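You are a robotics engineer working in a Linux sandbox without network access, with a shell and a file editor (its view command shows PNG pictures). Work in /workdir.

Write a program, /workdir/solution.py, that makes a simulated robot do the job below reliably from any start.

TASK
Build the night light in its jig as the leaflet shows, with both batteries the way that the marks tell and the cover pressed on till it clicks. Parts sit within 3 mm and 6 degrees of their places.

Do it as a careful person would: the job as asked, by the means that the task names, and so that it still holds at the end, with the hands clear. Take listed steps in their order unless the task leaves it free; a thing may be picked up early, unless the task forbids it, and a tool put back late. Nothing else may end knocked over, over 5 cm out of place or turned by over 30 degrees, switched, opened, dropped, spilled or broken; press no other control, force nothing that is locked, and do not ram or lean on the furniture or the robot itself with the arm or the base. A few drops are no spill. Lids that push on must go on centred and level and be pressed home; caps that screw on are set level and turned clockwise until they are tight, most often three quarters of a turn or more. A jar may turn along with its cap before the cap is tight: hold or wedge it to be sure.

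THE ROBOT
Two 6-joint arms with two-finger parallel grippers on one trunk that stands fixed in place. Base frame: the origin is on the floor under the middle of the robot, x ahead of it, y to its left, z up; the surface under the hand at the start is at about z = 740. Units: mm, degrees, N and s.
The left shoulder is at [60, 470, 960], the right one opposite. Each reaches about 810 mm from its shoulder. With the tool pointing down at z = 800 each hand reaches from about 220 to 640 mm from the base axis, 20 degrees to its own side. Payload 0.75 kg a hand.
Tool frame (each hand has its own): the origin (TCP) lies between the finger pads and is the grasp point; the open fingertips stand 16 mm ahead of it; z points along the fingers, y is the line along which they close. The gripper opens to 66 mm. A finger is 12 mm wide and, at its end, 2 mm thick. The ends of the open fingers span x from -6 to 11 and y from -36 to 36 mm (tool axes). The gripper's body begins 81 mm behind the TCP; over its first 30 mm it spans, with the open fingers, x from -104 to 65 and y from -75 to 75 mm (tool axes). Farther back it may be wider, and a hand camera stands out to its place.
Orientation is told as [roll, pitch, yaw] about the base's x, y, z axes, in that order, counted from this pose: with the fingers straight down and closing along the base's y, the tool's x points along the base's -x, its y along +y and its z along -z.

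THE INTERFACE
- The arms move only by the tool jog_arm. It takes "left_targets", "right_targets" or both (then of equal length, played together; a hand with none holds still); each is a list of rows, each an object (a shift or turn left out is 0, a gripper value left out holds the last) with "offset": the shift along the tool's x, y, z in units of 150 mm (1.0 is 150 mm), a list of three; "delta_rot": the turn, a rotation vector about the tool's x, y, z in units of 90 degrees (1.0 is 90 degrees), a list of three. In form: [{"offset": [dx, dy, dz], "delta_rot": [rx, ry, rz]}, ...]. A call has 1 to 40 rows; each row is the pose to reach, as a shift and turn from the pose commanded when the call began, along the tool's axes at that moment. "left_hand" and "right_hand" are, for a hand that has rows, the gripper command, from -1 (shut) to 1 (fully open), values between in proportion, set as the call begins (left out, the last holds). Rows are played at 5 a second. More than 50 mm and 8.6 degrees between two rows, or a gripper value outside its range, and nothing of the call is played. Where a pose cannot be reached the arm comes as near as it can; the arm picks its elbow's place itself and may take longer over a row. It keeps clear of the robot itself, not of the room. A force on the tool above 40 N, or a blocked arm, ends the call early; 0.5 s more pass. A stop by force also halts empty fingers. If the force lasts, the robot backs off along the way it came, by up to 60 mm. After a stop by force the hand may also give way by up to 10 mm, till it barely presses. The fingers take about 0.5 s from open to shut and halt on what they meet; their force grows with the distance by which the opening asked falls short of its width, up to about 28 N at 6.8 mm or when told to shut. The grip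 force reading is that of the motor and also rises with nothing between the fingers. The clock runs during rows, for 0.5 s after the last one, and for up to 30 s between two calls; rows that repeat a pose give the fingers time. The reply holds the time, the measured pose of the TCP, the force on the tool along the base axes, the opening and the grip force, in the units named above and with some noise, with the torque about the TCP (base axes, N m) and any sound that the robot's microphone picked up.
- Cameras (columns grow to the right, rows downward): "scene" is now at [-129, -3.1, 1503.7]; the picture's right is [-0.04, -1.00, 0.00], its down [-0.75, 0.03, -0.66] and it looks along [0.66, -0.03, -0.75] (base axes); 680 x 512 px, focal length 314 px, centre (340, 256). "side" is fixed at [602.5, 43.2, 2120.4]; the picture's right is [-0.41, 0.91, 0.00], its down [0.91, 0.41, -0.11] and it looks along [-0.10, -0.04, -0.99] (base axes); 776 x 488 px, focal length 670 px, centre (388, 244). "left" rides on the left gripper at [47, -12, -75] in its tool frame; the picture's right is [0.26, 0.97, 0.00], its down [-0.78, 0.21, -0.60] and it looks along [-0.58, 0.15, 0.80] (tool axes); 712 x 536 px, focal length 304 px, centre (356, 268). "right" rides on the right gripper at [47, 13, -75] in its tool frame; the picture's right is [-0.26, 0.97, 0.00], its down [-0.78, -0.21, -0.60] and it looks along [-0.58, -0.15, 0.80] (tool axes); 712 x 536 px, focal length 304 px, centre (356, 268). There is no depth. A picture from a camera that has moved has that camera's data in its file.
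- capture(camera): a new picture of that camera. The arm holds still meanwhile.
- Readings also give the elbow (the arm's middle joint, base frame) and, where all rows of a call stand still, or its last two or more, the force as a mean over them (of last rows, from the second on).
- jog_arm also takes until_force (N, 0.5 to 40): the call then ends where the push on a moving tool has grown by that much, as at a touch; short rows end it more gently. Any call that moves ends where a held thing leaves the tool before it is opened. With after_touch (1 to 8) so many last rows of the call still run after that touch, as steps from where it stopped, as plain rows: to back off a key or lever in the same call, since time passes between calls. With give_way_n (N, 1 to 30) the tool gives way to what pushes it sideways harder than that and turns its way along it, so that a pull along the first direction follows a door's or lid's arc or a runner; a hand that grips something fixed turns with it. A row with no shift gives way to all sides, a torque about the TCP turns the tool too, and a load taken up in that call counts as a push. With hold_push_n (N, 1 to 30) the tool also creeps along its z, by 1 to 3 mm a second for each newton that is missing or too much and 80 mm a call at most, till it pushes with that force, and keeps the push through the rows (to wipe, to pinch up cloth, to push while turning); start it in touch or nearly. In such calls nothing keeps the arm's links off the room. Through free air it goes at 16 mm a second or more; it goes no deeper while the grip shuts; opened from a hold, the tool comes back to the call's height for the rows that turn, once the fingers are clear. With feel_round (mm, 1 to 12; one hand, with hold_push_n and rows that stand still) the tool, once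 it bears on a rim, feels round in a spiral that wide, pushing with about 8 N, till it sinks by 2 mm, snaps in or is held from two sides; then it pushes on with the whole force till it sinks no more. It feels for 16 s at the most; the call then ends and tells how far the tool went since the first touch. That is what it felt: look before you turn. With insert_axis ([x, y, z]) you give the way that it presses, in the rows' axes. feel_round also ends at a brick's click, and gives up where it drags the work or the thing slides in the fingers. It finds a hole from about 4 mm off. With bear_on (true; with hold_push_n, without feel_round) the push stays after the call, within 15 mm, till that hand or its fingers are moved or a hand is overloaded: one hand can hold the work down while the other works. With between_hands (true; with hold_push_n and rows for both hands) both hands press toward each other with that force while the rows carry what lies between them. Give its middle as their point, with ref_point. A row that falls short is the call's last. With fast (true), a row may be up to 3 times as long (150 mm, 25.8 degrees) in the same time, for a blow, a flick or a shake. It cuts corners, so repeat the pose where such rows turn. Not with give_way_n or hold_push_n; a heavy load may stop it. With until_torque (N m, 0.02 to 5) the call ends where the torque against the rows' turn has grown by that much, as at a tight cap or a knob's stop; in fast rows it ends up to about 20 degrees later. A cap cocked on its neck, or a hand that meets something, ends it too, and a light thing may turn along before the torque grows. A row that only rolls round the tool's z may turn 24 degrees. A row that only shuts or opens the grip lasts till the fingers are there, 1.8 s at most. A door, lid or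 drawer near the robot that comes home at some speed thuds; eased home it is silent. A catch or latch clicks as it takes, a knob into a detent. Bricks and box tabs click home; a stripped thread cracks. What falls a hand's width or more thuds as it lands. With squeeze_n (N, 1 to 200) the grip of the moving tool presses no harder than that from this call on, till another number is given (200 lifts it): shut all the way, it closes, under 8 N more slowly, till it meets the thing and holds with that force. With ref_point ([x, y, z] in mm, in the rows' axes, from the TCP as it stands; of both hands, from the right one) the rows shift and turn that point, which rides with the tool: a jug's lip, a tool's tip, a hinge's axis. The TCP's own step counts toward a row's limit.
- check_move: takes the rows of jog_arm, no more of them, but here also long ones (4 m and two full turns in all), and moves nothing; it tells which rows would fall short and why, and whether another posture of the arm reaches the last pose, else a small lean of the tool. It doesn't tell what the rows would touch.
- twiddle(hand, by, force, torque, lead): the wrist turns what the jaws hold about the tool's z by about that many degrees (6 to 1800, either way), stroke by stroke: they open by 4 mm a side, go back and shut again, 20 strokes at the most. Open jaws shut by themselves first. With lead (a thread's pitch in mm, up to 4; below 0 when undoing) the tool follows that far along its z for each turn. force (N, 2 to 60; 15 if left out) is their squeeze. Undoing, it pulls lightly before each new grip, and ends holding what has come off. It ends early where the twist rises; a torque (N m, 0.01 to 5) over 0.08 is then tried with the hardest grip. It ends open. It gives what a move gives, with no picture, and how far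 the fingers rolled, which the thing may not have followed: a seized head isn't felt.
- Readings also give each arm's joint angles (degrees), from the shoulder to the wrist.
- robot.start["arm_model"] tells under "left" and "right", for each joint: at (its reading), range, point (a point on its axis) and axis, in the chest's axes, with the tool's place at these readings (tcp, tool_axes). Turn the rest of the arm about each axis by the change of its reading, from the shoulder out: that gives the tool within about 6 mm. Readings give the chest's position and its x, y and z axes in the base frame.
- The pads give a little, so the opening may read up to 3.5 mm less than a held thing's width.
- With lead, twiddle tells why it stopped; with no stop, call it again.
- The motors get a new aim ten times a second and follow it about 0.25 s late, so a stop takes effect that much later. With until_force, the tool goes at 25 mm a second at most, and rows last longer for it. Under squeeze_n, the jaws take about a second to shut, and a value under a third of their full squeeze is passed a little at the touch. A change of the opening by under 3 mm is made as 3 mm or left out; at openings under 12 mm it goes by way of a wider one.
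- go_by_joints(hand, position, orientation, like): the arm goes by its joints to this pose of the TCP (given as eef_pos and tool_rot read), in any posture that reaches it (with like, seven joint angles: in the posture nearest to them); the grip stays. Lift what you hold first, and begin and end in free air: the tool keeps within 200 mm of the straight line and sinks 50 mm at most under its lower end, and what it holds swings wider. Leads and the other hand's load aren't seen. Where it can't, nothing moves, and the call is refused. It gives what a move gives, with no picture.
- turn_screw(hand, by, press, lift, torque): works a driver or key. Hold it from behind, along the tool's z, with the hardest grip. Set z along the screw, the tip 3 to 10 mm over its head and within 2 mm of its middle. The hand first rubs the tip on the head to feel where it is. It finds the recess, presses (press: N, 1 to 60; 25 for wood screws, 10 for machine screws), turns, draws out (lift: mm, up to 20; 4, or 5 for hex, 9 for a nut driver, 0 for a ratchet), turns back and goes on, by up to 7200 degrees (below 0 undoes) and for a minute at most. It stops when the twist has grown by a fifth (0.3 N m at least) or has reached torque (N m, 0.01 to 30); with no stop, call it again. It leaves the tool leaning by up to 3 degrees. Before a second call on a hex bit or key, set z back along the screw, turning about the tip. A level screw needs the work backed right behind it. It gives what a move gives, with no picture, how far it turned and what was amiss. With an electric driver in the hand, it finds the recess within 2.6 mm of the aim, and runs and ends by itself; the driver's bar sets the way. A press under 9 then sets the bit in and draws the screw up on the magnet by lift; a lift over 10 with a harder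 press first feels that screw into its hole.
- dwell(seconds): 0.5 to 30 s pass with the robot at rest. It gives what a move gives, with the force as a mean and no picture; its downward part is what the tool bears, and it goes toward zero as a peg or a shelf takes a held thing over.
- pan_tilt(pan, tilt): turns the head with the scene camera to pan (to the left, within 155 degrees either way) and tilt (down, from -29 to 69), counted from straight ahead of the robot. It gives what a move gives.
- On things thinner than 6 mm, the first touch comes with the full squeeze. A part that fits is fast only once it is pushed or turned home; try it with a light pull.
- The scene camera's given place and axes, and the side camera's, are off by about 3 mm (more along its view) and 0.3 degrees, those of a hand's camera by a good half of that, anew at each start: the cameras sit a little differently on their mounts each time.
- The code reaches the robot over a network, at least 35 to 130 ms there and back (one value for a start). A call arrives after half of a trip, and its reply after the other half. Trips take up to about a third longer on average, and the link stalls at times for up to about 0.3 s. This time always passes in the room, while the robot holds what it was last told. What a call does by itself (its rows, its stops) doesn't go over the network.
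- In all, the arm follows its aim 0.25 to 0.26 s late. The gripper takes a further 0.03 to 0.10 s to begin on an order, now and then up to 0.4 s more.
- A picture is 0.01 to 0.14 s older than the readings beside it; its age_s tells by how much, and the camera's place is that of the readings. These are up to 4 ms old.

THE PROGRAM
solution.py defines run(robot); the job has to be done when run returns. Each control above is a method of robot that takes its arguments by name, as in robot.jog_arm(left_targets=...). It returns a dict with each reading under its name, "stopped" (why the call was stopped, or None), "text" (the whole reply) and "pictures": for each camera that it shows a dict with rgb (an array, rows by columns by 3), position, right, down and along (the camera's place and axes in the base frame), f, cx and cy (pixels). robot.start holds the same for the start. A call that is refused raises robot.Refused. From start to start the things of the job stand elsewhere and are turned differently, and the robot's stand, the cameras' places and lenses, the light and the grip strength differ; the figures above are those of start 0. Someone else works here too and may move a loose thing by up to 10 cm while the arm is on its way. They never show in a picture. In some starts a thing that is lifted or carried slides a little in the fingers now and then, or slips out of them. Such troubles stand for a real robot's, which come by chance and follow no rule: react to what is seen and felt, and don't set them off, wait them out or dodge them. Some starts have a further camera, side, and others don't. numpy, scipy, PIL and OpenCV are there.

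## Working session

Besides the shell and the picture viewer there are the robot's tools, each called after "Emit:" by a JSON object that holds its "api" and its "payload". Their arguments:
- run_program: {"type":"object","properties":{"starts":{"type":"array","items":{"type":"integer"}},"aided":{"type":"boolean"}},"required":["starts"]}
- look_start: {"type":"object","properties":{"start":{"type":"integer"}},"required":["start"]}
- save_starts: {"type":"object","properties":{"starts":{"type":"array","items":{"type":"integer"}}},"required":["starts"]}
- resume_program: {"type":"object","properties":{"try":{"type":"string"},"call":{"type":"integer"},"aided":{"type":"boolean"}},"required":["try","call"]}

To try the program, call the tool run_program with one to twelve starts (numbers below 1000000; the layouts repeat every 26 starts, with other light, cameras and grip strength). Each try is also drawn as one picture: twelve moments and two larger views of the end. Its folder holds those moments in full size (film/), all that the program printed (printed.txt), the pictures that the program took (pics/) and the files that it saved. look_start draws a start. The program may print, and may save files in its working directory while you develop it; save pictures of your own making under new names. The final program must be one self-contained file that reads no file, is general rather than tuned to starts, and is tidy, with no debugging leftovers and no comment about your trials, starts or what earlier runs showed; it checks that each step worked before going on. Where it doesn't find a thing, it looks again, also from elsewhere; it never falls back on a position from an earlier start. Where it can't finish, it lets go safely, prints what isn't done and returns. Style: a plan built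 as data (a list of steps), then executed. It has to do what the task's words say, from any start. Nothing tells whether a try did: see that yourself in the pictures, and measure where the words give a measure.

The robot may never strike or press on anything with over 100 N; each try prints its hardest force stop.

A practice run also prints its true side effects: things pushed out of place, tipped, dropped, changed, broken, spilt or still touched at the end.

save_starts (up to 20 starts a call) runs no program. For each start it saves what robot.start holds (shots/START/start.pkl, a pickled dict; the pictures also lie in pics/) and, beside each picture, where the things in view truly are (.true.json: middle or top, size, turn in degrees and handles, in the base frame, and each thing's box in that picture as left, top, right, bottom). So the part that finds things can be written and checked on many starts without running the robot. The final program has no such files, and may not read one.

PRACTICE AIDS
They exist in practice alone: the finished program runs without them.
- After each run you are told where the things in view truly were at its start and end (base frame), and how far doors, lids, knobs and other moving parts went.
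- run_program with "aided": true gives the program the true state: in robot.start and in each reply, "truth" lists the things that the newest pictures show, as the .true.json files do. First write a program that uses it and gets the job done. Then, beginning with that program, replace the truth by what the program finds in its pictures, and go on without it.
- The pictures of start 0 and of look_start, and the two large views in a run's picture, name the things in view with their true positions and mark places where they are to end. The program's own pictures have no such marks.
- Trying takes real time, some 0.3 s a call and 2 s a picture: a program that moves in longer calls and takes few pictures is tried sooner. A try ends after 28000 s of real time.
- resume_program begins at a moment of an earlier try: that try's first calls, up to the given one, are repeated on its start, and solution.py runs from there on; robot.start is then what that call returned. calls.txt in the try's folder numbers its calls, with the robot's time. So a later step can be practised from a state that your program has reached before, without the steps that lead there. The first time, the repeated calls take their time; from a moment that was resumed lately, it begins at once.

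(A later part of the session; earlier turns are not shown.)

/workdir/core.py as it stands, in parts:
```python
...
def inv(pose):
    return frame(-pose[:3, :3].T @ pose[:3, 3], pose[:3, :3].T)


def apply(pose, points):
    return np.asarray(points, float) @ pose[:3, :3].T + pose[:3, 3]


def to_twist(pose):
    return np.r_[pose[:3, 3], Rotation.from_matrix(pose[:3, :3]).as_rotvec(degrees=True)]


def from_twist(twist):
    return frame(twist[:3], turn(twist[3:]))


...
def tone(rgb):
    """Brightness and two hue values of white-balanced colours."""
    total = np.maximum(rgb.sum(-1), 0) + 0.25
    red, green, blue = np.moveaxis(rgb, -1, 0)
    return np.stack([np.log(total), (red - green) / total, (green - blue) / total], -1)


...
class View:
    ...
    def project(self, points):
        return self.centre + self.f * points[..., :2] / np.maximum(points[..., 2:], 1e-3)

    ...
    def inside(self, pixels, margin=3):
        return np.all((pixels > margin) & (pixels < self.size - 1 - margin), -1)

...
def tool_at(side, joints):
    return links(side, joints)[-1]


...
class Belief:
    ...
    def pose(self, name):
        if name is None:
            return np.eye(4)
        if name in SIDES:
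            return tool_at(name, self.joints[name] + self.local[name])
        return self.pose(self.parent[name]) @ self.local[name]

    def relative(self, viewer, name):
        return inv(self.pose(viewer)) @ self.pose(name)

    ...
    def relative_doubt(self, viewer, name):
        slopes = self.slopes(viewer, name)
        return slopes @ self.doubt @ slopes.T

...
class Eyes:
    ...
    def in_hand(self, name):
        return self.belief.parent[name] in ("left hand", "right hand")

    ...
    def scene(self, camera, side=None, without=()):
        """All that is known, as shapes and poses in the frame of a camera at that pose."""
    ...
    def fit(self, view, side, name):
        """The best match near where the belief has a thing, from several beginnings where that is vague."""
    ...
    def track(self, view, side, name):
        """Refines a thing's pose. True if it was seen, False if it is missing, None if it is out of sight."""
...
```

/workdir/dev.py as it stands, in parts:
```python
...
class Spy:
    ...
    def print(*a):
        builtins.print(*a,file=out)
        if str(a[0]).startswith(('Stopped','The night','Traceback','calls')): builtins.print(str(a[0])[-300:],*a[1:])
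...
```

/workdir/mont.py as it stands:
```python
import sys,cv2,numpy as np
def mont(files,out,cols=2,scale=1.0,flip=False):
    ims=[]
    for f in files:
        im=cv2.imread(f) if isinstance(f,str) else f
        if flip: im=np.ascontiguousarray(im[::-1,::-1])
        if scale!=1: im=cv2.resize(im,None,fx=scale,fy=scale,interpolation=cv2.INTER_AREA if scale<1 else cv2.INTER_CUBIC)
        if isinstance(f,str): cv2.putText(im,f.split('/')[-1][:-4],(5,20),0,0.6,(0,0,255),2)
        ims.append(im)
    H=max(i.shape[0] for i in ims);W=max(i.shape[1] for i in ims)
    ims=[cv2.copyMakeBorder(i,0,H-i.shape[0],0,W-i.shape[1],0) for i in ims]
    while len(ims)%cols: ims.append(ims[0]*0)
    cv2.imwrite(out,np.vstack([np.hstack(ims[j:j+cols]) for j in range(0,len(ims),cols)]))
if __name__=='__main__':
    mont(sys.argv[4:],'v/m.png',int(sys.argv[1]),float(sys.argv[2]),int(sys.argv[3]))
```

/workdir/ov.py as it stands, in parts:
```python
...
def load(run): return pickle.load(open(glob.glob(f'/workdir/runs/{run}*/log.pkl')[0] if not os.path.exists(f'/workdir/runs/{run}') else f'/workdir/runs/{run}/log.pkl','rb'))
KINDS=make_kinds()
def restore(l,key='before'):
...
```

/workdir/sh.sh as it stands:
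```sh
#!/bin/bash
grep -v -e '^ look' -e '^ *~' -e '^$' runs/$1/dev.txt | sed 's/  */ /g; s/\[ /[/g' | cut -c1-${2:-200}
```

View /workdir/v/a.png

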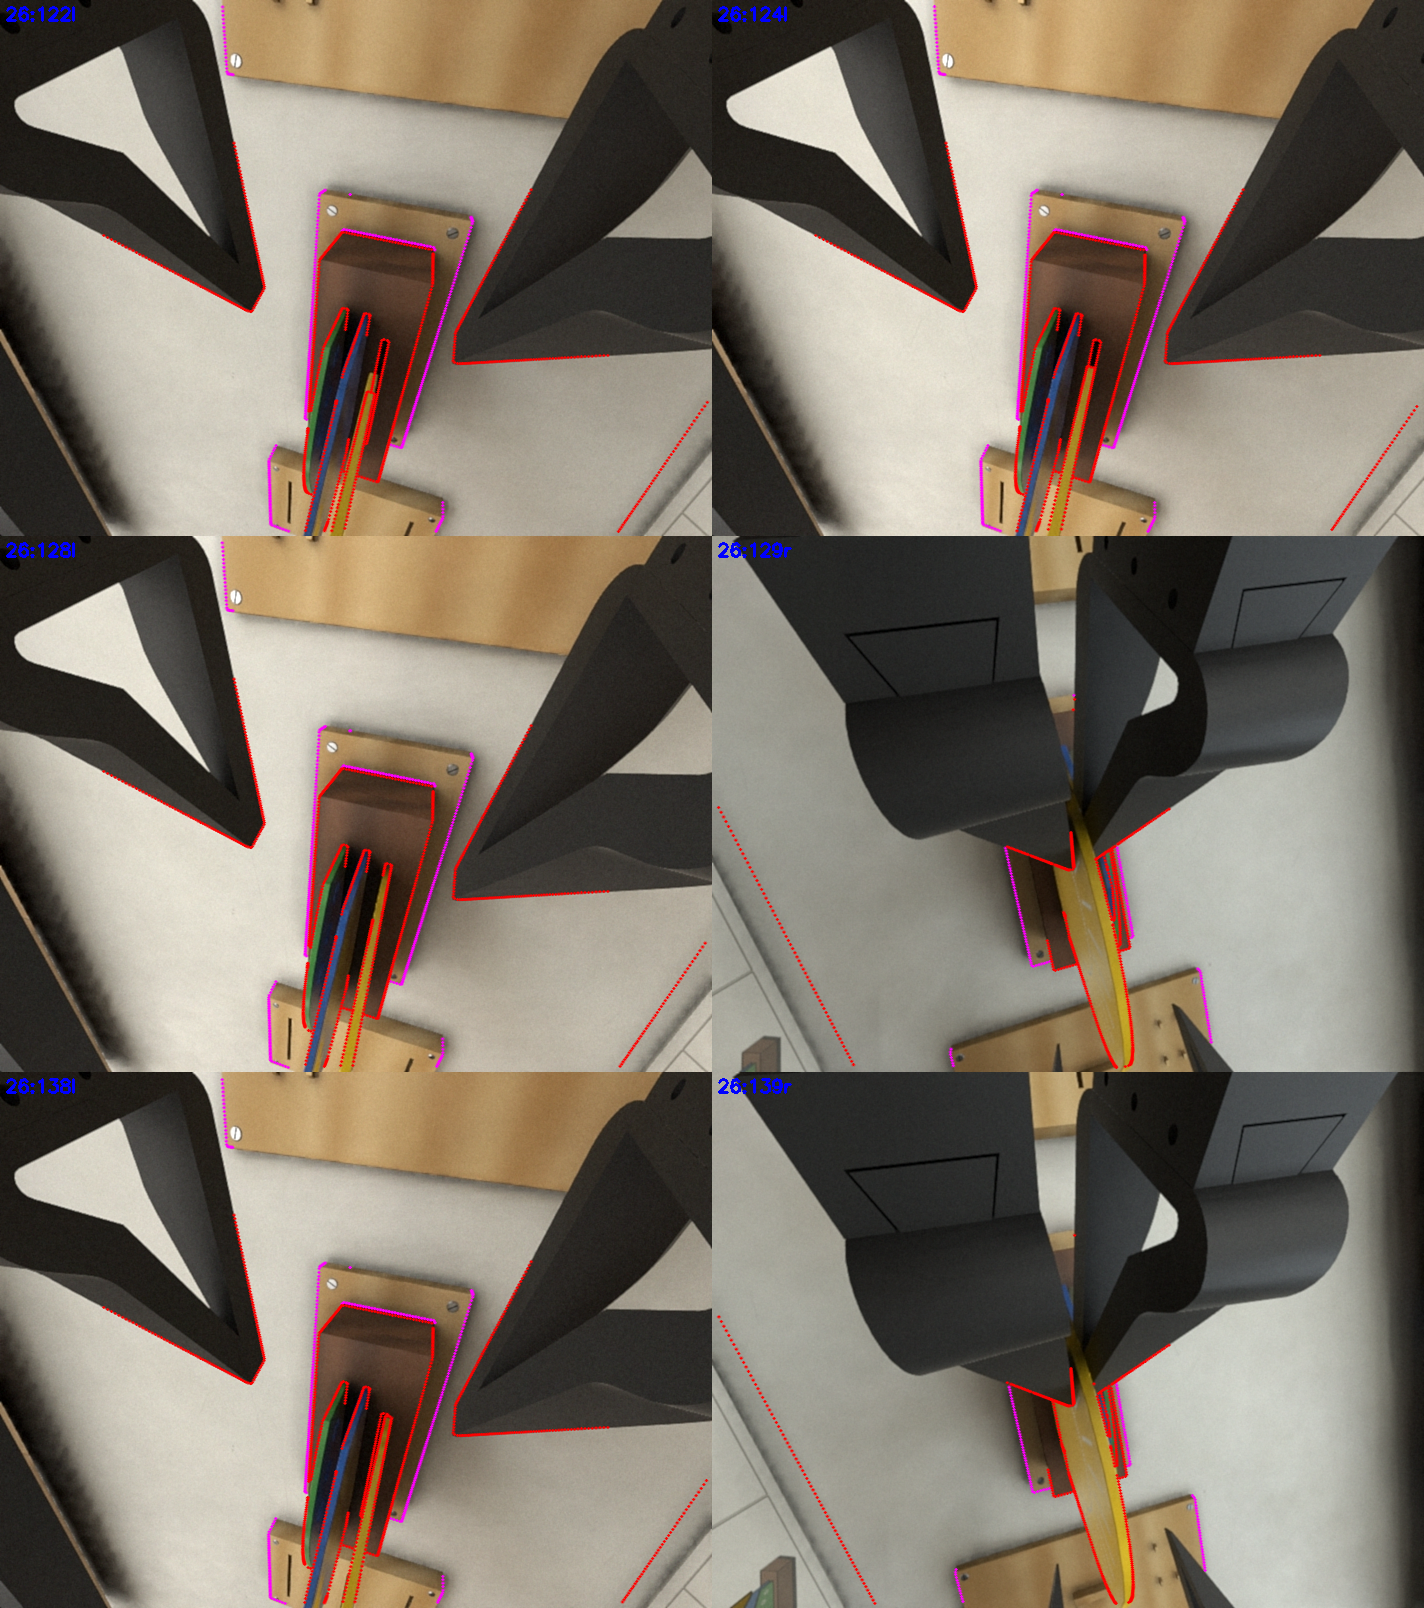

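```bash
cd /workdir && cat > t1.py <<'E'
from ov import *
D=load('018_start26');L=D['looks']
for i in [105,107,109,110,123,125,127,129,131,133,135,137,139,141,143,145,147,153,155,178,180,182,184]:
    e,v,p=restore(L[i],'after');a=e.arms['right'];b=e.belief
    wished=tool_at('right',a.sent-a.trim)
    sent=tool_at('right',a.sent);act=tool_at('right',a.joints)
    n=L[i]['n'];c=[c for c in D['calls'] if c[0]<n][-1]
    print(i,n,'trim',a.trim,'drag',np.round(a.drag,1),'sent-wish',sent[:3,3]-wished[:3,3],'act-sent',act[:3,3]-sent[:3,3],'F',c[3]['right_ft_force'])
E
python t1.py
```

```text
105 274 trim [-0.03  0.24 -0.1   0.18 -0.06  0.03] drag [ 0.1  1.   1.   0.5 -1.  -0.5] sent-wish [ 0.46  0.2  -1.55] act-sent [-0.64 -0.29  2.2 ] F [-1.6, -1.5, 1.5]
107 277 trim [-0.03  0.12 -0.29  0.17  0.07  0.06] drag [ 0.   1.   1.   0.5 -1.  -0.5] sent-wish [0.58 0.4  0.83] act-sent [-0.59 -0.49 -1.87] F [-6.2, -3.1, 1.9]
109 284 trim [-0.08  0.08 -0.25  0.12  0.13  0.13] drag [-0.  1.  1.  1. -1. -1.] sent-wish [ 0.77 -0.19  0.86] act-sent [-1.07  1.1   3.65] F [-3.6, -3.0, 4.1]
110 285 trim [-0.08  0.08 -0.25  0.12  0.13  0.13] drag [-0.  1.  1.  1. -1. -1.] sent-wish [ 0.77 -0.19  0.86] act-sent [-1.51  1.24  3.71] F [-3.6, -3.0, 4.1]
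123 314 trim [0. 0. 0. 0. 0. 0.] drag [ 1.  1. -1. -1.  1.  1.] sent-wish [0. 0. 0.] act-sent [-1.42  0.88 -0.81] F [-15.5, -9.3, -0.8]
125 317 trim [-0.    0.18 -0.14  0.3   0.03  0.07] drag [ 0.1  1.   1.   0.5 -1.  -0.5] sent-wish [-0.06  0.71 -0.39] act-sent [-0.35 -0.97  0.49] F [2.9, 0.8, 2.6]
127 320 trim [ 0.14  0.02 -0.59  0.17  0.23  0.18] drag [ 0.1  1.   1.   0.5 -1.  -0.5] sent-wish [-0.53  2.23  3.66] act-sent [ 0.27 -2.83 -5.52] F [7.7, 3.9, 0.6]
129 325 trim [ 0.13 -0.1  -0.41  0.1   0.28  0.12] drag [-0.1  1.   1.   1.  -1.  -1. ] sent-wish [-0.83  1.85  3.75] act-sent [ 1.1  -1.04  3.26] F [-2.6, -1.8, 3.2]
131 330 trim [ 0.08 -0.09 -0.46  0.02  0.39  0.3 ] drag [-0.1  1.   1.   1.  -1.  -1. ] sent-wish [-0.58  1.29  3.81] act-sent [-0.21 -0.09  3.06] F [1.0, 1.3, 3.5]
133 337 trim [ 0.03 -0.03 -0.66 -0.13  0.58  0.59] drag [-0.2  1.   1.   1.  -1.  -1. ] sent-wish [-0.23  0.71  3.88] act-sent [-0.57  0.19  2.79] F [0.1, -0.4, 3.0]
135 343 trim [-0.02 -0.04 -0.63 -0.1   0.55  0.57] drag [-0.  1.  1.  1. -1. -1.] sent-wish [0.16 0.31 3.87] act-sent [-1.2   0.45  2.15] F [-1.1, 0.1, 2.9]
137 348 trim [-0.01 -0.15 -0.49 -0.23  0.58  0.53] drag [-0.1  1.   1.   1.  -1.  -1. ] sent-wish [-0.23 -0.01  3.94] act-sent [0.52 0.43 2.28] F [7.5, 3.2, 4.2]
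139 351 trim [ 0.05 -0.1  -0.69 -0.42  0.81  0.68] drag [ 0.   1.   1.   0.5 -1.  -0.5] sent-wish [-0.76  0.11  4.02] act-sent [ 1.2  -0.24  4.08] F [3.0, 1.0, 5.3]
141 354 trim [-0.   -0.05 -0.74 -0.37  0.74  0.6 ] drag [ 0.1  1.   1.   0.5 -1.  -0.5] sent-wish [-0.1  -0.14  3.97] act-sent [-1.32  0.68  4.6 ] F [-3.3, -1.7, 2.7]
143 358 trim [-0.02  0.03 -0.83 -0.22  0.77  0.54] drag [-0.1  1.   1.   1.  -1.  -1. ] sent-wish [-0.01  0.11  3.92] act-sent [-0.58 -0.48  2.21] F [1.7, 1.2, 2.5]
145 361 trim [-0.03  0.04 -0.89 -0.35  0.83  0.78] drag [-0.   1.   1.   0.5 -1.  -0.5] sent-wish [ 0.13 -0.09  4.  ] act-sent [-0.8   0.35  1.54] F [2.1, 1.4, 3.1]
147 364 trim [ 0.01  0.23 -1.28 -0.45  0.96  0.96] drag [-0.   1.   1.   0.5 -1.  -0.5] sent-wish [0.42 0.34 3.98] act-sent [-1.37 -1.05  4.21] F [-8.9, -5.3, 4.3]
153 375 trim [-0.06  0.27 -0.35  0.2  -0.06  0.17] drag [-0.1  1.   1.   0.5 -1.  -0.5] sent-wish [ 1.3   0.35 -0.28] act-sent [-1.36 -0.34  1.26] F [-0.9, -0.4, 2.7]
155 383 trim [-0.06  0.26 -0.51 -0.2   0.21  0.58] drag [-0.1  1.   1.   1.  -1.  -1. ] sent-wish [ 1.13 -0.26 -0.13] act-sent [-1.16  1.06  6.79] F [1.0, -0.2, 4.8]
178 431 trim [ 0.03  0.35 -0.41  0.36  0.03  0.12] drag [ 0.1  1.   1.   0.5 -1.  -0.5] sent-wish [ 0.01  1.5  -0.56] act-sent [-0.05 -1.55  1.36] F [1.7, 0.7, 3.5]
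180 435 trim [ 0.04  0.33 -0.57  0.03  0.46  0.36] drag [-0.1  1.   1.   1.  -1.  -1. ] sent-wish [-0.68  0.77 -0.39] act-sent [1.35 0.62 6.8 ] F [6.9, 3.1, 5.6]
182 440 trim [ 0.07  0.37 -0.69 -0.06  0.62  0.42] drag [-0.1  1.   1.   1.  -1.  -1. ] sent-wish [-0.99  0.88 -0.34] act-sent [ 1.07 -1.    7.11] F [1.1, -0.8, 6.5]
184 449 trim [ 0.06  0.24 -0.47 -0.13  0.47  0.35] drag [-0.3  1.   1.   1.  -1.  -1. ] sent-wish [-0.87  0.58 -0.3 ] act-sent [ 0.29 -0.04  5.26] F [-5.7, -2.8, 4.5]
```

```bash
cd /workdir && python - <<'E'
import json,glob
for s in range(0,26):
    f=glob.glob(f'shots/{s}/pics/*scene.true.json')
    if not f: continue
    d=json.load(open(f[0]))
    d=d if isinstance(d,list) else d.get('things',d)
    if s==0: print(json.dumps(d)[:1500])
    print(s,' '.join('%s:%.0f'%(t['name'][:8],t.get('yaw',999)) for t in d))
E
for s in 26 36 39; do grep -h -e 'plan light' -e 'plan cover' -e '[~?][0-9]* light bar' runs/018_start$s/dev.txt | sed 's/  */ /g'| cut -c1-130 | head -12; done
```

```text
[{"name": "light bar", "centre": [550.0, 260.0, 759.0], "size": [152.0, 36.0, 7.0], "yaw": -90.0, "tilt": 0, "foot_top_z": [756.0, 763.0], "box": [225, 246, 275, 256]}, {"name": "meadow pane", "centre": [485.0, -250.0, 776.0], "size": [120.0, 3.0, 60.0], "yaw": -90.0, "tilt": 0, "foot_top_z": [746.0, 806.0], "box": [394, 253, 435, 265]}, {"name": "mountain pane", "centre": [550.0, -250.0, 795.0], "size": [120.0, 3.0, 98.0], "yaw": -90.0, "tilt": 0, "foot_top_z": [746.0, 844.0], "box": [391, 229, 431, 249]}, {"name": "sun pane", "centre": [615.0, -250.0, 814.0], "size": [120.0, 3.0, 136.0], "yaw": -90.0, "tilt": 0, "foot_top_z": [746.0, 882.0], "box": [389, 205, 429, 235]}, {"name": "battery", "centre": [443.0, 81.0, 747.0], "size": [50.0, 14.0, 14.0], "yaw": 162.0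, "tilt": 0, "foot_top_z": [740.0, 754.0], "box": [301, 271, 311, 287]}, {"name": "battery", "centre": [453.0, 10.0, 747.0], "size": [50.0, 14.0, 14.0], "yaw": -8.0, "tilt": 0, "foot_top_z": [740.0, 754.0], "box": [326, 268, 332, 284]}, {"name": "wooden cover", "centre": [620.0, 260.0, 769.0], "size": [170.0, 56.0, 43.0], "yaw": -89.0, "tilt": 0, "foot_top_z": [748.0, 790.0], "box": [223, 222, 280, 245]}]
0 light ba:-90 meadow p:-90 mountain:-90 sun pane:-90 battery:162 battery:-8 wooden c:-89
1 light ba:-90 meadow p:-90 mountain:-90 sun pane:-90 battery:-63 battery:13 wooden c:98 night li:-90
2 light ba:-90 meadow p:-90 mountain:-90 sun pane:-90 battery:170 battery:-132 wooden c:-111 night li:-90
3 light ba:-90 meadow p:-90 mountain:-90 sun pane:-90 battery:-3 battery:43 wooden c:-27 night li:-90
4 light ba:-90 meadow p:-90 mountain:-90 sun pane:-90 battery:153 battery:64 wooden c:-90 night li:-90
5 light ba:-90 meadow p:-90 mountain:-90 sun pane:-90 battery:127 battery:-51 wooden c:144 night li:-90
6 light ba:-90 meadow p:-90 mountain:-90 sun pane:-90 battery:44 battery:133 wooden c:-90 night li:-90
7 light ba:-90 meadow p:-90 mountain:-90 sun pane:-90 battery:-10 battery:113 wooden c:-25 night li:-90
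8 light ba:-90 meadow p:-90 mountain:-90 sun pane:-90 battery:42 battery:114 wooden c:-81 night li:-90
9 light ba:-90 meadow p:-90 mountain:-90 sun pane:-90 battery:-12 battery:36 wooden c:100 night li:-90
10 light ba:-90 meadow p:-90 mountain:-90 sun pane:-90 battery:23 battery:-5 wooden c:96 night li:-90
11 light ba:-90 meadow p:-90 mountain:-90 sun pane:-90 battery:133 battery:94 wooden c:43 night li:-90 leaflet:-94
12 light ba:-90 meadow p:-90 mountain:-90 sun pane:-90 battery:-75 battery:61 wooden c:-109 night li:-90
13 light ba:-90 meadow p:-90 mountain:-90 sun pane:-90 battery:-23 battery:98 wooden c:-90 night li:-90
14 light ba:-90 meadow p:-90 mountain:-90 sun pane:-90 battery:100 battery:-12 wooden c:73
15 light ba:-90 meadow p:-90 mountain:-90 sun pane:-90 battery:-175 battery:-173 wooden c:128
16 light ba:-90 meadow p:-90 mountain:-90 sun pane:-90 battery:-6 battery:103 wooden c:-67 night li:-90
17 light ba:-90 meadow p:-90 mountain:-90 sun pane:-90 battery:117 battery:142 wooden c:2 night li:-90
18 light ba:-90 meadow p:-90 mountain:-90 sun pane:-90 battery:156 battery:-75 wooden c:-15 night li:-90
19 light ba:-90 meadow p:-90 mountain:-90 sun pane:-90 battery:-72 battery:80 wooden c:116
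20 light ba:-90 meadow p:-90 mountain:-90 sun pane:-90 battery:180 battery:-131 wooden c:-95 night li:-90
21 light ba:-90 meadow p:-90 mountain:-90 sun pane:-90 battery:-101 battery:41 wooden c:28 night li:-90
22 light ba:-90 meadow p:-90 mountain:-90 sun pane:-90 battery:40 battery:121 wooden c:-88 night li:-90
23 light ba:-90 meadow p:-90 mountain:-90 sun pane:-90 battery:154 battery:88 wooden c:171 night li:-90
24 light ba:-90 meadow p:-90 mountain:-90 sun pane:-90 battery:-21 battery:-98 wooden c:-89 night li:-90
25 light ba:-90 meadow p:-90 mountain:-90 sun pane:-90 battery:-5 battery:85 wooden c:125 night li:-90
 ~9 light bar True 0.93 of 113 s1.8 moved [ 0.8 -7.6 6.7 2.3 -1.7 0.3] vs truth [-1.4 -3.4 5.1] 1.0
 ~23 light bar True 0.94 of 245 s2.8 moved [ 1.1 -3.6 -3.5 -1.3 1.2 -1. ] vs truth [ 2.1 -2.4 1.9] 0.3
 ~41 light bar True 0.85 of 504 s2.4 moved [ 1. -1. -2.4 -1.2 0.5 -0.4] vs truth [ 2.8 -1.1 -2.8] 0.1
 plan light bar left w36/42 cost 6.2 along 54 z 4 lean -30 cam up roll -3 (1 s)
 ~42 light bar True 0.96 of 540 s3.2 moved [-0.6 0.2 1. -0.3 0.4 -0.2] vs truth [ 2.7 -0.9 -4.1] 0.0
 ~43 light bar True 0.96 of 538 s2.4 moved [-0.1 -0.1 0.4 -0.1 0.2 -0. ] vs truth [ 2.7 -0.8 -5.4] 0.0
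 ~44 light bar True 0.96 of 523 s2.6 moved [-0. 0.4 0.2 0.1 0. -0.1] vs truth [ 2.6 -0.9 -5.4] 0.0
 ~45 light bar True 0.81 of 386 s3.4 moved [-2.3 0.5 3.4 2.6 -0.8 0.2] vs truth [ 1. -3.1 -0.6] -0.0
 ~46 light bar True 0.95 of 496 s2.0 moved [ 0. -0.2 -0.6 0.1 0.2 -0.1] vs truth [ 1.7 -1.9 -1.5] -0.0
 ~47 light bar True 0.77 of 412 s0.9 moved [ 0.1 0.1 0.1 0.1 -0.1 0. ] vs truth [ 1.2 -2.8 -0.9] -0.1
 ~48 light bar True 0.94 of 497 s1.1 moved [-0.1 0. -0.1 0. 0.1 -0. ] vs truth [ 1.8 -1.4 -1.4] -0.1
 ~49 light bar True 0.80 of 410 s1.5 moved [ 0.1 -0.3 0.2 0. -0.1 0.1] vs truth [ 0.8 -2.9 -0.6] 0.1
 ~9 light bar True 1.00 of 208 s0.9 moved [ 1.6 -2.6 3.7 1.4 0.6 -1.2] vs truth [ 4.1 -4.1 2.1] -1.2
 ~27 light bar True 0.97 of 250 s2.0 moved [ 0.8 -2.8 -2.5 -1.2 -0.5 0.4] vs truth [ 6.4 -4.6 -4.2] -0.6
 ?41 light bar True 0.90 of 527 s3.8 / 0.90 of 527 s0.4 moved [-1.2 0.4 0. -0.9 0.2 0.1] vs truth [ 5.7 -4.6 -7. ] -0.3
 plan light bar left w36/47 cost 7.3 along -22 z 4 lean 30 cam up roll -6 (1 s)
 ?42 light bar True 0.97 of 699 s5.8 / 0.97 of 705 s0.7 moved [ 0.2 0.2 3.3 0.2 -0.8 -0.2] vs truth [ 6.5 -4.9 -3.4] -0.6
 ~43 light bar True 0.97 of 733 s0.6 moved [ 0. 0.1 0.1 -0. 0. 0. ] vs truth [ 6.4 -4.9 -3.4] -0.6
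 ~44 light bar True 0.97 of 741 s0.4 moved [ 0. -0.1 0.1 0. -0. -0. ] vs truth [ 6.5 -4.9 -3.4] -0.6
 ?45 light bar True 0.86 of 399 s3.6 / 0.91 of 399 s3.0 moved [-1.6 0.7 -0. 5.1 -0.2 0.7] vs truth [ 3.8 -6.7 -4.4] -0.2
 ?46 light bar True 0.96 of 735 s4.3 / 0.97 of 733 s1.8 moved [ 1.5 -0.2 0.1 1.9 0.2 0. ] vs truth [ 4. -8. -4.] -0.1
 ~47 light bar True 1.00 of 578 s0.6 moved [ 0. -0.1 -0.1 -0.4 -0. 0. ] vs truth [ 3.9 -5.2 -4.1] 0.0
 ~48 light bar True 1.00 of 394 s1.5 moved [ 0. -1.5 1.6 -2. 0.3 -0.5] vs truth [ 1.5 -4.8 -0.6] -0.8
 plan light bar left w36/47 cost 5.5 along -13 z 5 lean 42 cam up roll 0 (0 s)
 ~9 light bar True 0.90 of 211 s1.4 moved [-11.2 -2. -3.2 -0.8 -0.5 -2.1] vs truth [ 5.9 -2. -6.2] -0.3
 ?23 light bar True 0.00 of 240 s2.8 / 0.99 of 243 s1.3 moved [ 7. -6.8 -0.4 0.6 -0.7 1.5] vs truth [12.6 4.2 -7.1] 1.2
 ?37 light bar True 0.15 of 485 s1.4 / 1.00 of 527 s2.1 moved [-5.9 10.1 5.8 -0.2 2. -1.6] vs truth [ 0.7 0. -6. ] -0.4
 plan light bar left w36/42 cost 4.8 along 23 z 3 lean -18 cam up roll -6 (1 s)
 ?38 light bar False 0.99 of 603 s5.2 / 0.97 of 606 s0.6 moved [0. 0. 0. 0. 0. 0.] vs truth [ 1.1 -0.3 -5.5] -0.4
 ?39 light bar True 0.99 of 511 s3.9 / 1.00 of 513 s0.6 moved [-0.5 -0.9 2.9 -0.6 0.7 -0. ] vs truth [ 1.9 -0.7 -2.6] -0.5
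 plan light bar left w36/42 cost 3.1 along -23 z 3 lean 18 cam up roll -3 (1 s)
 ?40 light bar True 0.97 of 657 s3.9 / 0.97 of 657 s0.5 moved [-0.8 -0.5 1.3 0.4 -1.3 0.2] vs truth [ 1.7 -3. -5.9] -0.1
 ~41 light bar True 0.97 of 674 s3.1 moved [ 0.1 0.2 0.6 -0. -0.1 0. ] vs truth [ 1.5 -3.5 -7.1] -0.0
 ~42 light bar True 0.98 of 737 s2.7 moved [ 0.1 -0. 0.4 0. -0.1 -0. ] vs truth [ 1.4 -3.8 -7.9] -0.0
 ~43 light bar True 0.98 of 346 s2.9 moved [-1.2 0.2 0.6 2.9 0.7 -0.6] vs truth [ 1.1 -3.3 -4.6] -0.3
 ?44 light bar True 0.98 of 690 s4.1 / 1.00 of 689 s1.6 moved [ 2. -0.3 1.5 1.2 -0.7 -0.1] vs truth [ 1.5 -4.5 -3.6] -0.4
```

```bash
cd /workdir && python ov.py 018_start26 44 018_start39 42 at=light scale=3 size=1000x800 cols=2 && cp v/m.png v/a.png
```

```text
(no output)
```

View /workdir/v/a.png

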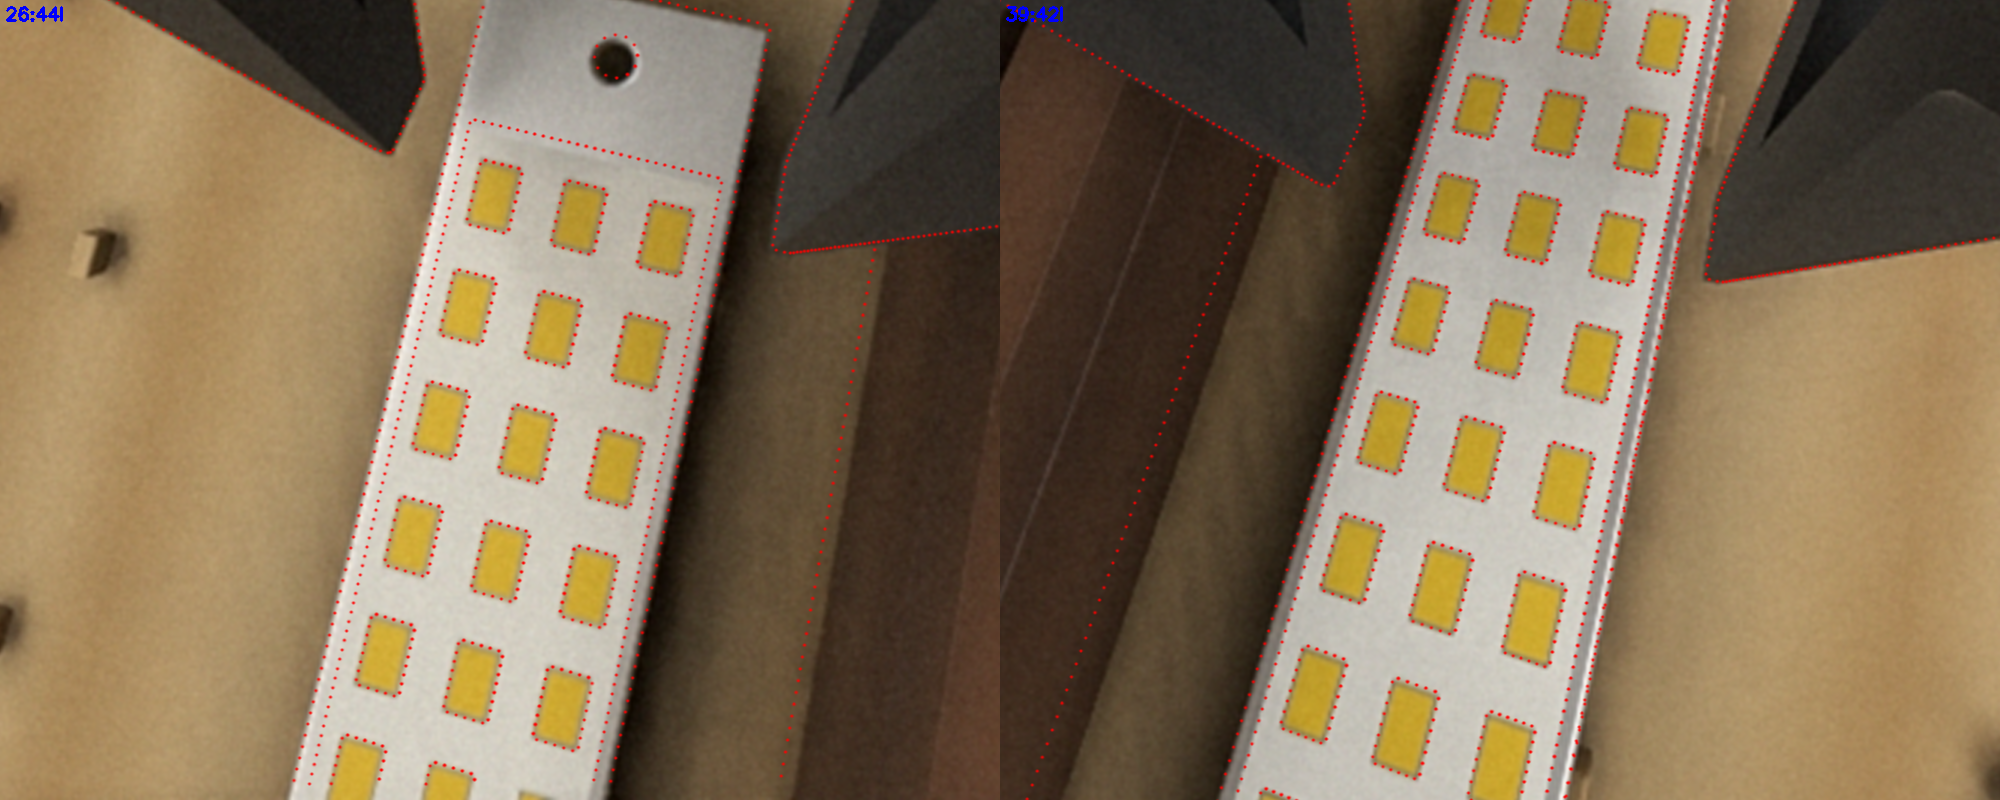

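```bash
cd /workdir && cat > t2.py <<'E'
from ov import *
from scipy.optimize import least_squares
K=KINDS['light bar'];leds=K.solids[2:26]
def blobs(view,pose):
    out=[]
    t=tone(view.rgb)[...,2]
    m=np.clip((t-0.05)/0.1,0,1)
    n,lab,st,cen=cv2.connectedComponentsWithStats((m>0.5).astype(np.uint8))
    for s in leds:
        c=view.project(apply(pose,s.corners[:4]));p=c.mean(0)
        if not view.inside(c,3).all(): continue
        l=lab[int(round(p[1])),int(round(p[0]))]
        area=cv2.contourArea(c.astype(np.float32))
        if l and 0.75<st[l,4]/area<1.3: out.append((s.centre,cen[l]))
    return out
for run in ('018_start26','018_start36','018_start39'):
    L=load(run)['looks'];prev=None
    for i,l in enumerate(L):
        if 'light bar' not in l['tracked'] or l['side']=='scene': continue
        e,v,p=restore(l,'after');side=l['side'];b=e.belief
        P=b.relative(side+' camera','light bar');B=blobs(v,P)
        if len(B)<12: continue
        X3=np.array([x for x,_ in B]);U=np.array([u for _,u in B])
        r=least_squares(lambda t:(v.project(apply(P@from_twist(t),X3))-U).ravel(),np.zeros(6))
        Q=P@from_twist(r.x);c=apply(Q,[0,0,7])
        cam=b.pose(side+' camera')
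        line=f'{run[-2:]} {i} {side[0]} n{len(B)} rms {np.std(r.fun):.2f} d {np.linalg.norm(c):.0f} held {e.in_hand("light bar")}'
        if b.parent['light bar'] is None and np.linalg.norm(b.relative('tray','light bar')[:2,3])<6:
            T=b.relative(side+' camera','tray');true=apply(T,[0,0,22.5]);line+=f' by tray {np.linalg.norm(true)/np.linalg.norm(c):.4f} tracked {"tray" in l["tracked"]}'
        if b.parent['light bar']=='jig':
            T=b.relative(side+' camera','jig');true=apply(T,[0,0,40]);line+=f' by jig {np.linalg.norm(true)/np.linalg.norm(c):.4f} off {apply(inv(T),c*np.linalg.norm(true)/np.linalg.norm(c))}'
        print(line)
E
python t2.py
```

```text
26 41 l n15 rms 0.06 d 175 held False by tray 0.9973 tracked True
26 42 l n16 rms 0.04 d 139 held False by tray 0.9988 tracked True
26 43 l n15 rms 0.05 d 132 held False by tray 0.9972 tracked True
26 44 l n15 rms 0.04 d 131 held False by tray 0.9952 tracked True
26 46 l n12 rms 0.03 d 116 held True
26 48 l n12 rms 0.03 d 116 held True
26 50 l n12 rms 0.04 d 116 held True
26 52 l n12 rms 0.04 d 116 held True
26 54 l n17 rms 0.05 d 139 held False by jig 1.0014 off [-1.68 -0.13 39.11]
36 41 l n18 rms 0.05 d 168 held False by tray 0.9981 tracked True
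36 42 l n24 rms 0.04 d 127 held False by tray 1.0048 tracked True
36 43 l n23 rms 0.04 d 120 held False by tray 1.0053 tracked True
36 44 l n23 rms 0.04 d 118 held False by tray 1.0050 tracked True
36 46 l n20 rms 0.05 d 104 held True
36 47 l n20 rms 0.05 d 104 held True
36 49 l n13 rms 0.04 d 131 held False
36 50 l n20 rms 0.04 d 120 held False
36 51 l n19 rms 0.04 d 123 held False
36 53 l n24 rms 0.05 d 104 held True
36 55 l n24 rms 0.05 d 104 held True
36 57 l n24 rms 0.05 d 104 held True
36 59 l n24 rms 0.04 d 104 held True
36 61 l n24 rms 0.05 d 104 held True
36 63 l n24 rms 0.04 d 125 held False by jig 0.9924 off [ 0.75  0.93 40.17]
39 37 l n21 rms 0.08 d 163 held False by tray 0.9882 tracked True
39 38 l n21 rms 0.04 d 125 held False by tray 0.9953 tracked True
39 39 l n24 rms 0.08 d 170 held False by tray 0.9966 tracked True
39 40 l n22 rms 0.05 d 127 held False by tray 0.9809 tracked True
39 41 l n21 rms 0.03 d 117 held False by tray 0.9736 tracked True
39 42 l n21 rms 0.05 d 116 held False by tray 0.9702 tracked True
39 43 r n20 rms 0.08 d 182 held True
39 44 l n19 rms 0.05 d 98 held True
39 45 r n21 rms 0.07 d 192 held True
39 46 l n19 rms 0.05 d 98 held True
39 47 r n20 rms 0.07 d 196 held True
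39 48 l n19 rms 0.04 d 98 held True
39 49 r n23 rms 0.07 d 197 held True
39 50 l n19 rms 0.04 d 98 held True
39 51 r n23 rms 0.07 d 202 held True
39 52 l n19 rms 0.04 d 98 held True
39 53 r n24 rms 0.06 d 202 held False by jig 0.9979 off [ 0.47  0.02 39.56]
39 54 l n21 rms 0.04 d 124 held False by jig 0.9925 off [-0.13  0.2  39.96]
```

```bash
cd /workdir && python ov.py 018_start39 37 38 39 40 42 018_start26 44 cols=2 && cp v/m.png v/a.png; cat > t3.py <<'E'
from ov import *
import sys
L=load(sys.argv[1])['looks']
for i in map(int,sys.argv[2:]):
    l=L[i];e,v,p=restore(l,'before');side=l['side'];b=e.belief
    for n in l['tracked']:
        x=b.relative(side+' camera',n);f=e.fit(v,side,n)
        print(i,n,'%.2f of %.0f s%.1f'%(f.share,f.expected,f.surprise),'sd',np.sqrt(np.diag(b.relative_doubt(side+' camera',n))),'move',to_twist(inv(x)@f.pose))
        e.track(v,side,n)
    print('   hand',to_twist(b.local[side+' hand']),'joints',b.local[side],'cam',to_twist(inv(e.mounts[side])@b.local[side+' camera']))
E
python t3.py 018_start39 37 38 39 40 41 42 43 44
```

```text
37 tray 1.00 of 97 s1.2 sd [0.74 0.77 0.63 0.25 0.25 0.24] move [-0.72 -0.13  0.2  -0.01  0.14 -0.05]
37 light bar 0.16 of 485 s1.4 sd [0.63 0.88 0.71 0.38 0.33 0.49] move [ 0.27 -1.17 -0.11 -0.06  0.02 -0.15]
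37 cover 1.00 of 364 s6.2 sd [0.48 0.72 0.53 0.28 0.27 0.4 ] move [ 0.32  2.05 -2.68  1.02 -0.05 -0.05]
   hand [-0.31  1.12  2.44 -0.03 -0.21  0.13] joints [ 0.44  0.14  0.05 -0.33 -0.96  1.08] cam [-1.71  0.78 -2.59  0.22 -0.08  0.09]
38 tray 1.00 of 93 s0.5 sd [0.57 0.58 0.56 0.23 0.23 0.21] move [-0.16 -0.02  0.05 -0.03  0.08  0.03]
38 light bar 0.99 of 603 s5.3 sd [0.35 0.39 0.48 0.4  0.32 0.19] move [-0.42  0.05  2.44 -0.08  0.26  0.11]
   hand [-0.1   0.54  1.27 -0.   -0.05  0.08] joints [ 0.44  0.15  0.04 -0.33 -0.95  1.08] cam [-1.71  0.79 -2.59  0.23 -0.08  0.09]
39 tray 1.00 of 96 s1.1 sd [0.64 0.65 0.59 0.23 0.23 0.21] move [-0.41 -0.45  0.14 -0.11  0.1  -0.02]
39 light bar 0.99 of 511 s3.9 sd [0.41 0.38 0.59 0.45 0.39 0.23] move [-0.57 -0.92  2.26 -0.39  0.44  0.01]
39 cover 1.00 of 386 s3.3 sd [0.64 0.65 0.72 0.34 0.38 0.35] move [ 0.36 -1.91  0.57 -0.35  0.03  0.29]
   hand [-0.    0.51  1.19  0.09 -0.04  0.09] joints [ 0.45  0.15  0.03 -0.33 -0.96  1.09] cam [-1.69  0.81 -2.59  0.24 -0.09  0.09]
40 jig 0.97 of 164 s1.4 sd [0.61 1.15 1.06 0.25 0.25 0.23] move [ 0.52 -0.61 -0.66 -0.05  0.12 -0.09]
40 tray 1.00 of 69 s0.7 sd [0.42 0.55 0.6  0.22 0.2  0.16] move [ 0.21 -0.05  0.24  0.02  0.01 -0.  ]
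40 light bar 0.97 of 657 s4.0 sd [0.41 0.45 0.64 0.79 0.44 0.2 ] move [-0.81 -0.44  1.9   0.18 -0.84  0.1 ]
   hand [-0.37 -0.34  2.16  0.27 -0.56 -0.31] joints [ 0.38  0.38 -0.16 -0.07 -1.03  0.9 ] cam [-1.72  0.58 -2.56  0.12 -0.07  0.1 ]
41 jig 0.99 of 129 s1.5 sd [0.38 0.52 0.6  0.19 0.17 0.15] move [ 0.23 -0.52 -0.4  -0.09  0.06 -0.01]
41 tray 1.00 of 68 s0.6 sd [0.31 0.39 0.42 0.18 0.17 0.14] move [-0.09  0.03 -0.16 -0.07 -0.03  0.02]
41 light bar 0.97 of 673 s3.2 sd [0.23 0.23 0.29 0.33 0.23 0.12] move [ 0.13  0.21  0.97 -0.03  0.06  0.02]
   hand [-0.67 -0.33  2.66  0.3  -0.73 -0.39] joints [ 0.38  0.5  -0.27  0.01 -1.07  0.88] cam [-1.75  0.51 -2.55  0.09 -0.05  0.1 ]
42 jig 0.99 of 123 s0.9 sd [0.31 0.37 0.46 0.17 0.15 0.13] move [ 0.15  0.01 -0.33 -0.07  0.04  0.03]
42 tray 1.00 of 66 s1.0 sd [0.26 0.34 0.35 0.17 0.15 0.12] move [-0.01  0.16 -0.2   0.04 -0.04 -0.  ]
42 light bar 0.98 of 736 s2.8 sd [0.17 0.17 0.21 0.25 0.18 0.09] move [ 0.09 -0.04  0.72  0.03  0.07 -0.03]
   hand [-0.82 -0.56  2.94  0.33 -0.83 -0.44] joints [ 0.39  0.58 -0.35  0.05 -1.09  0.86] cam [-1.78  0.48 -2.55  0.07 -0.03  0.11]
43 jig 0.98 of 124 s0.8 sd [0.64 0.66 0.53 0.2  0.19 0.18] move [ 0.41  0.25 -0.25  0.03 -0.09 -0.06]
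43 light bar 0.98 of 346 s2.9 sd [2.43 0.81 3.03 1.1  4.48 0.86] move [-1.24  0.21  0.59  2.91  0.68 -0.57]
   hand [ 0.08 -0.04  0.14 -0.12 -0.14 -0.01] joints [-1.01  0.54 -0.56  1.39  1.54  1.55] cam [ 0.91 -1.22 -3.14 -0.06  0.06  0.14]
44 jig 1.00 of 180 s1.8 sd [0.61 0.48 0.55 0.23 0.23 0.21] move [-0.62  0.59 -0.52  0.24  0.14 -0.01]
44 tray 0.86 of 19 s0.9 sd [0.35 0.61 0.8  0.2  0.2  0.14] move [-0.02 -0.37  0.4  -0.1   0.07  0.05]
44 light bar 0.99 of 689 s4.1 sd [0.64 0.26 0.54 0.47 0.3  0.21] move [ 2.04 -0.41  1.49  0.45 -0.49 -0.13]
   hand [ 0.26  0.14 -0.18 -0.09  0.17  0.07] joints [ 0.38  0.58 -0.36  0.09 -1.09  0.78] cam [-1.87  0.49 -2.53  0.09  0.02  0.11]
```

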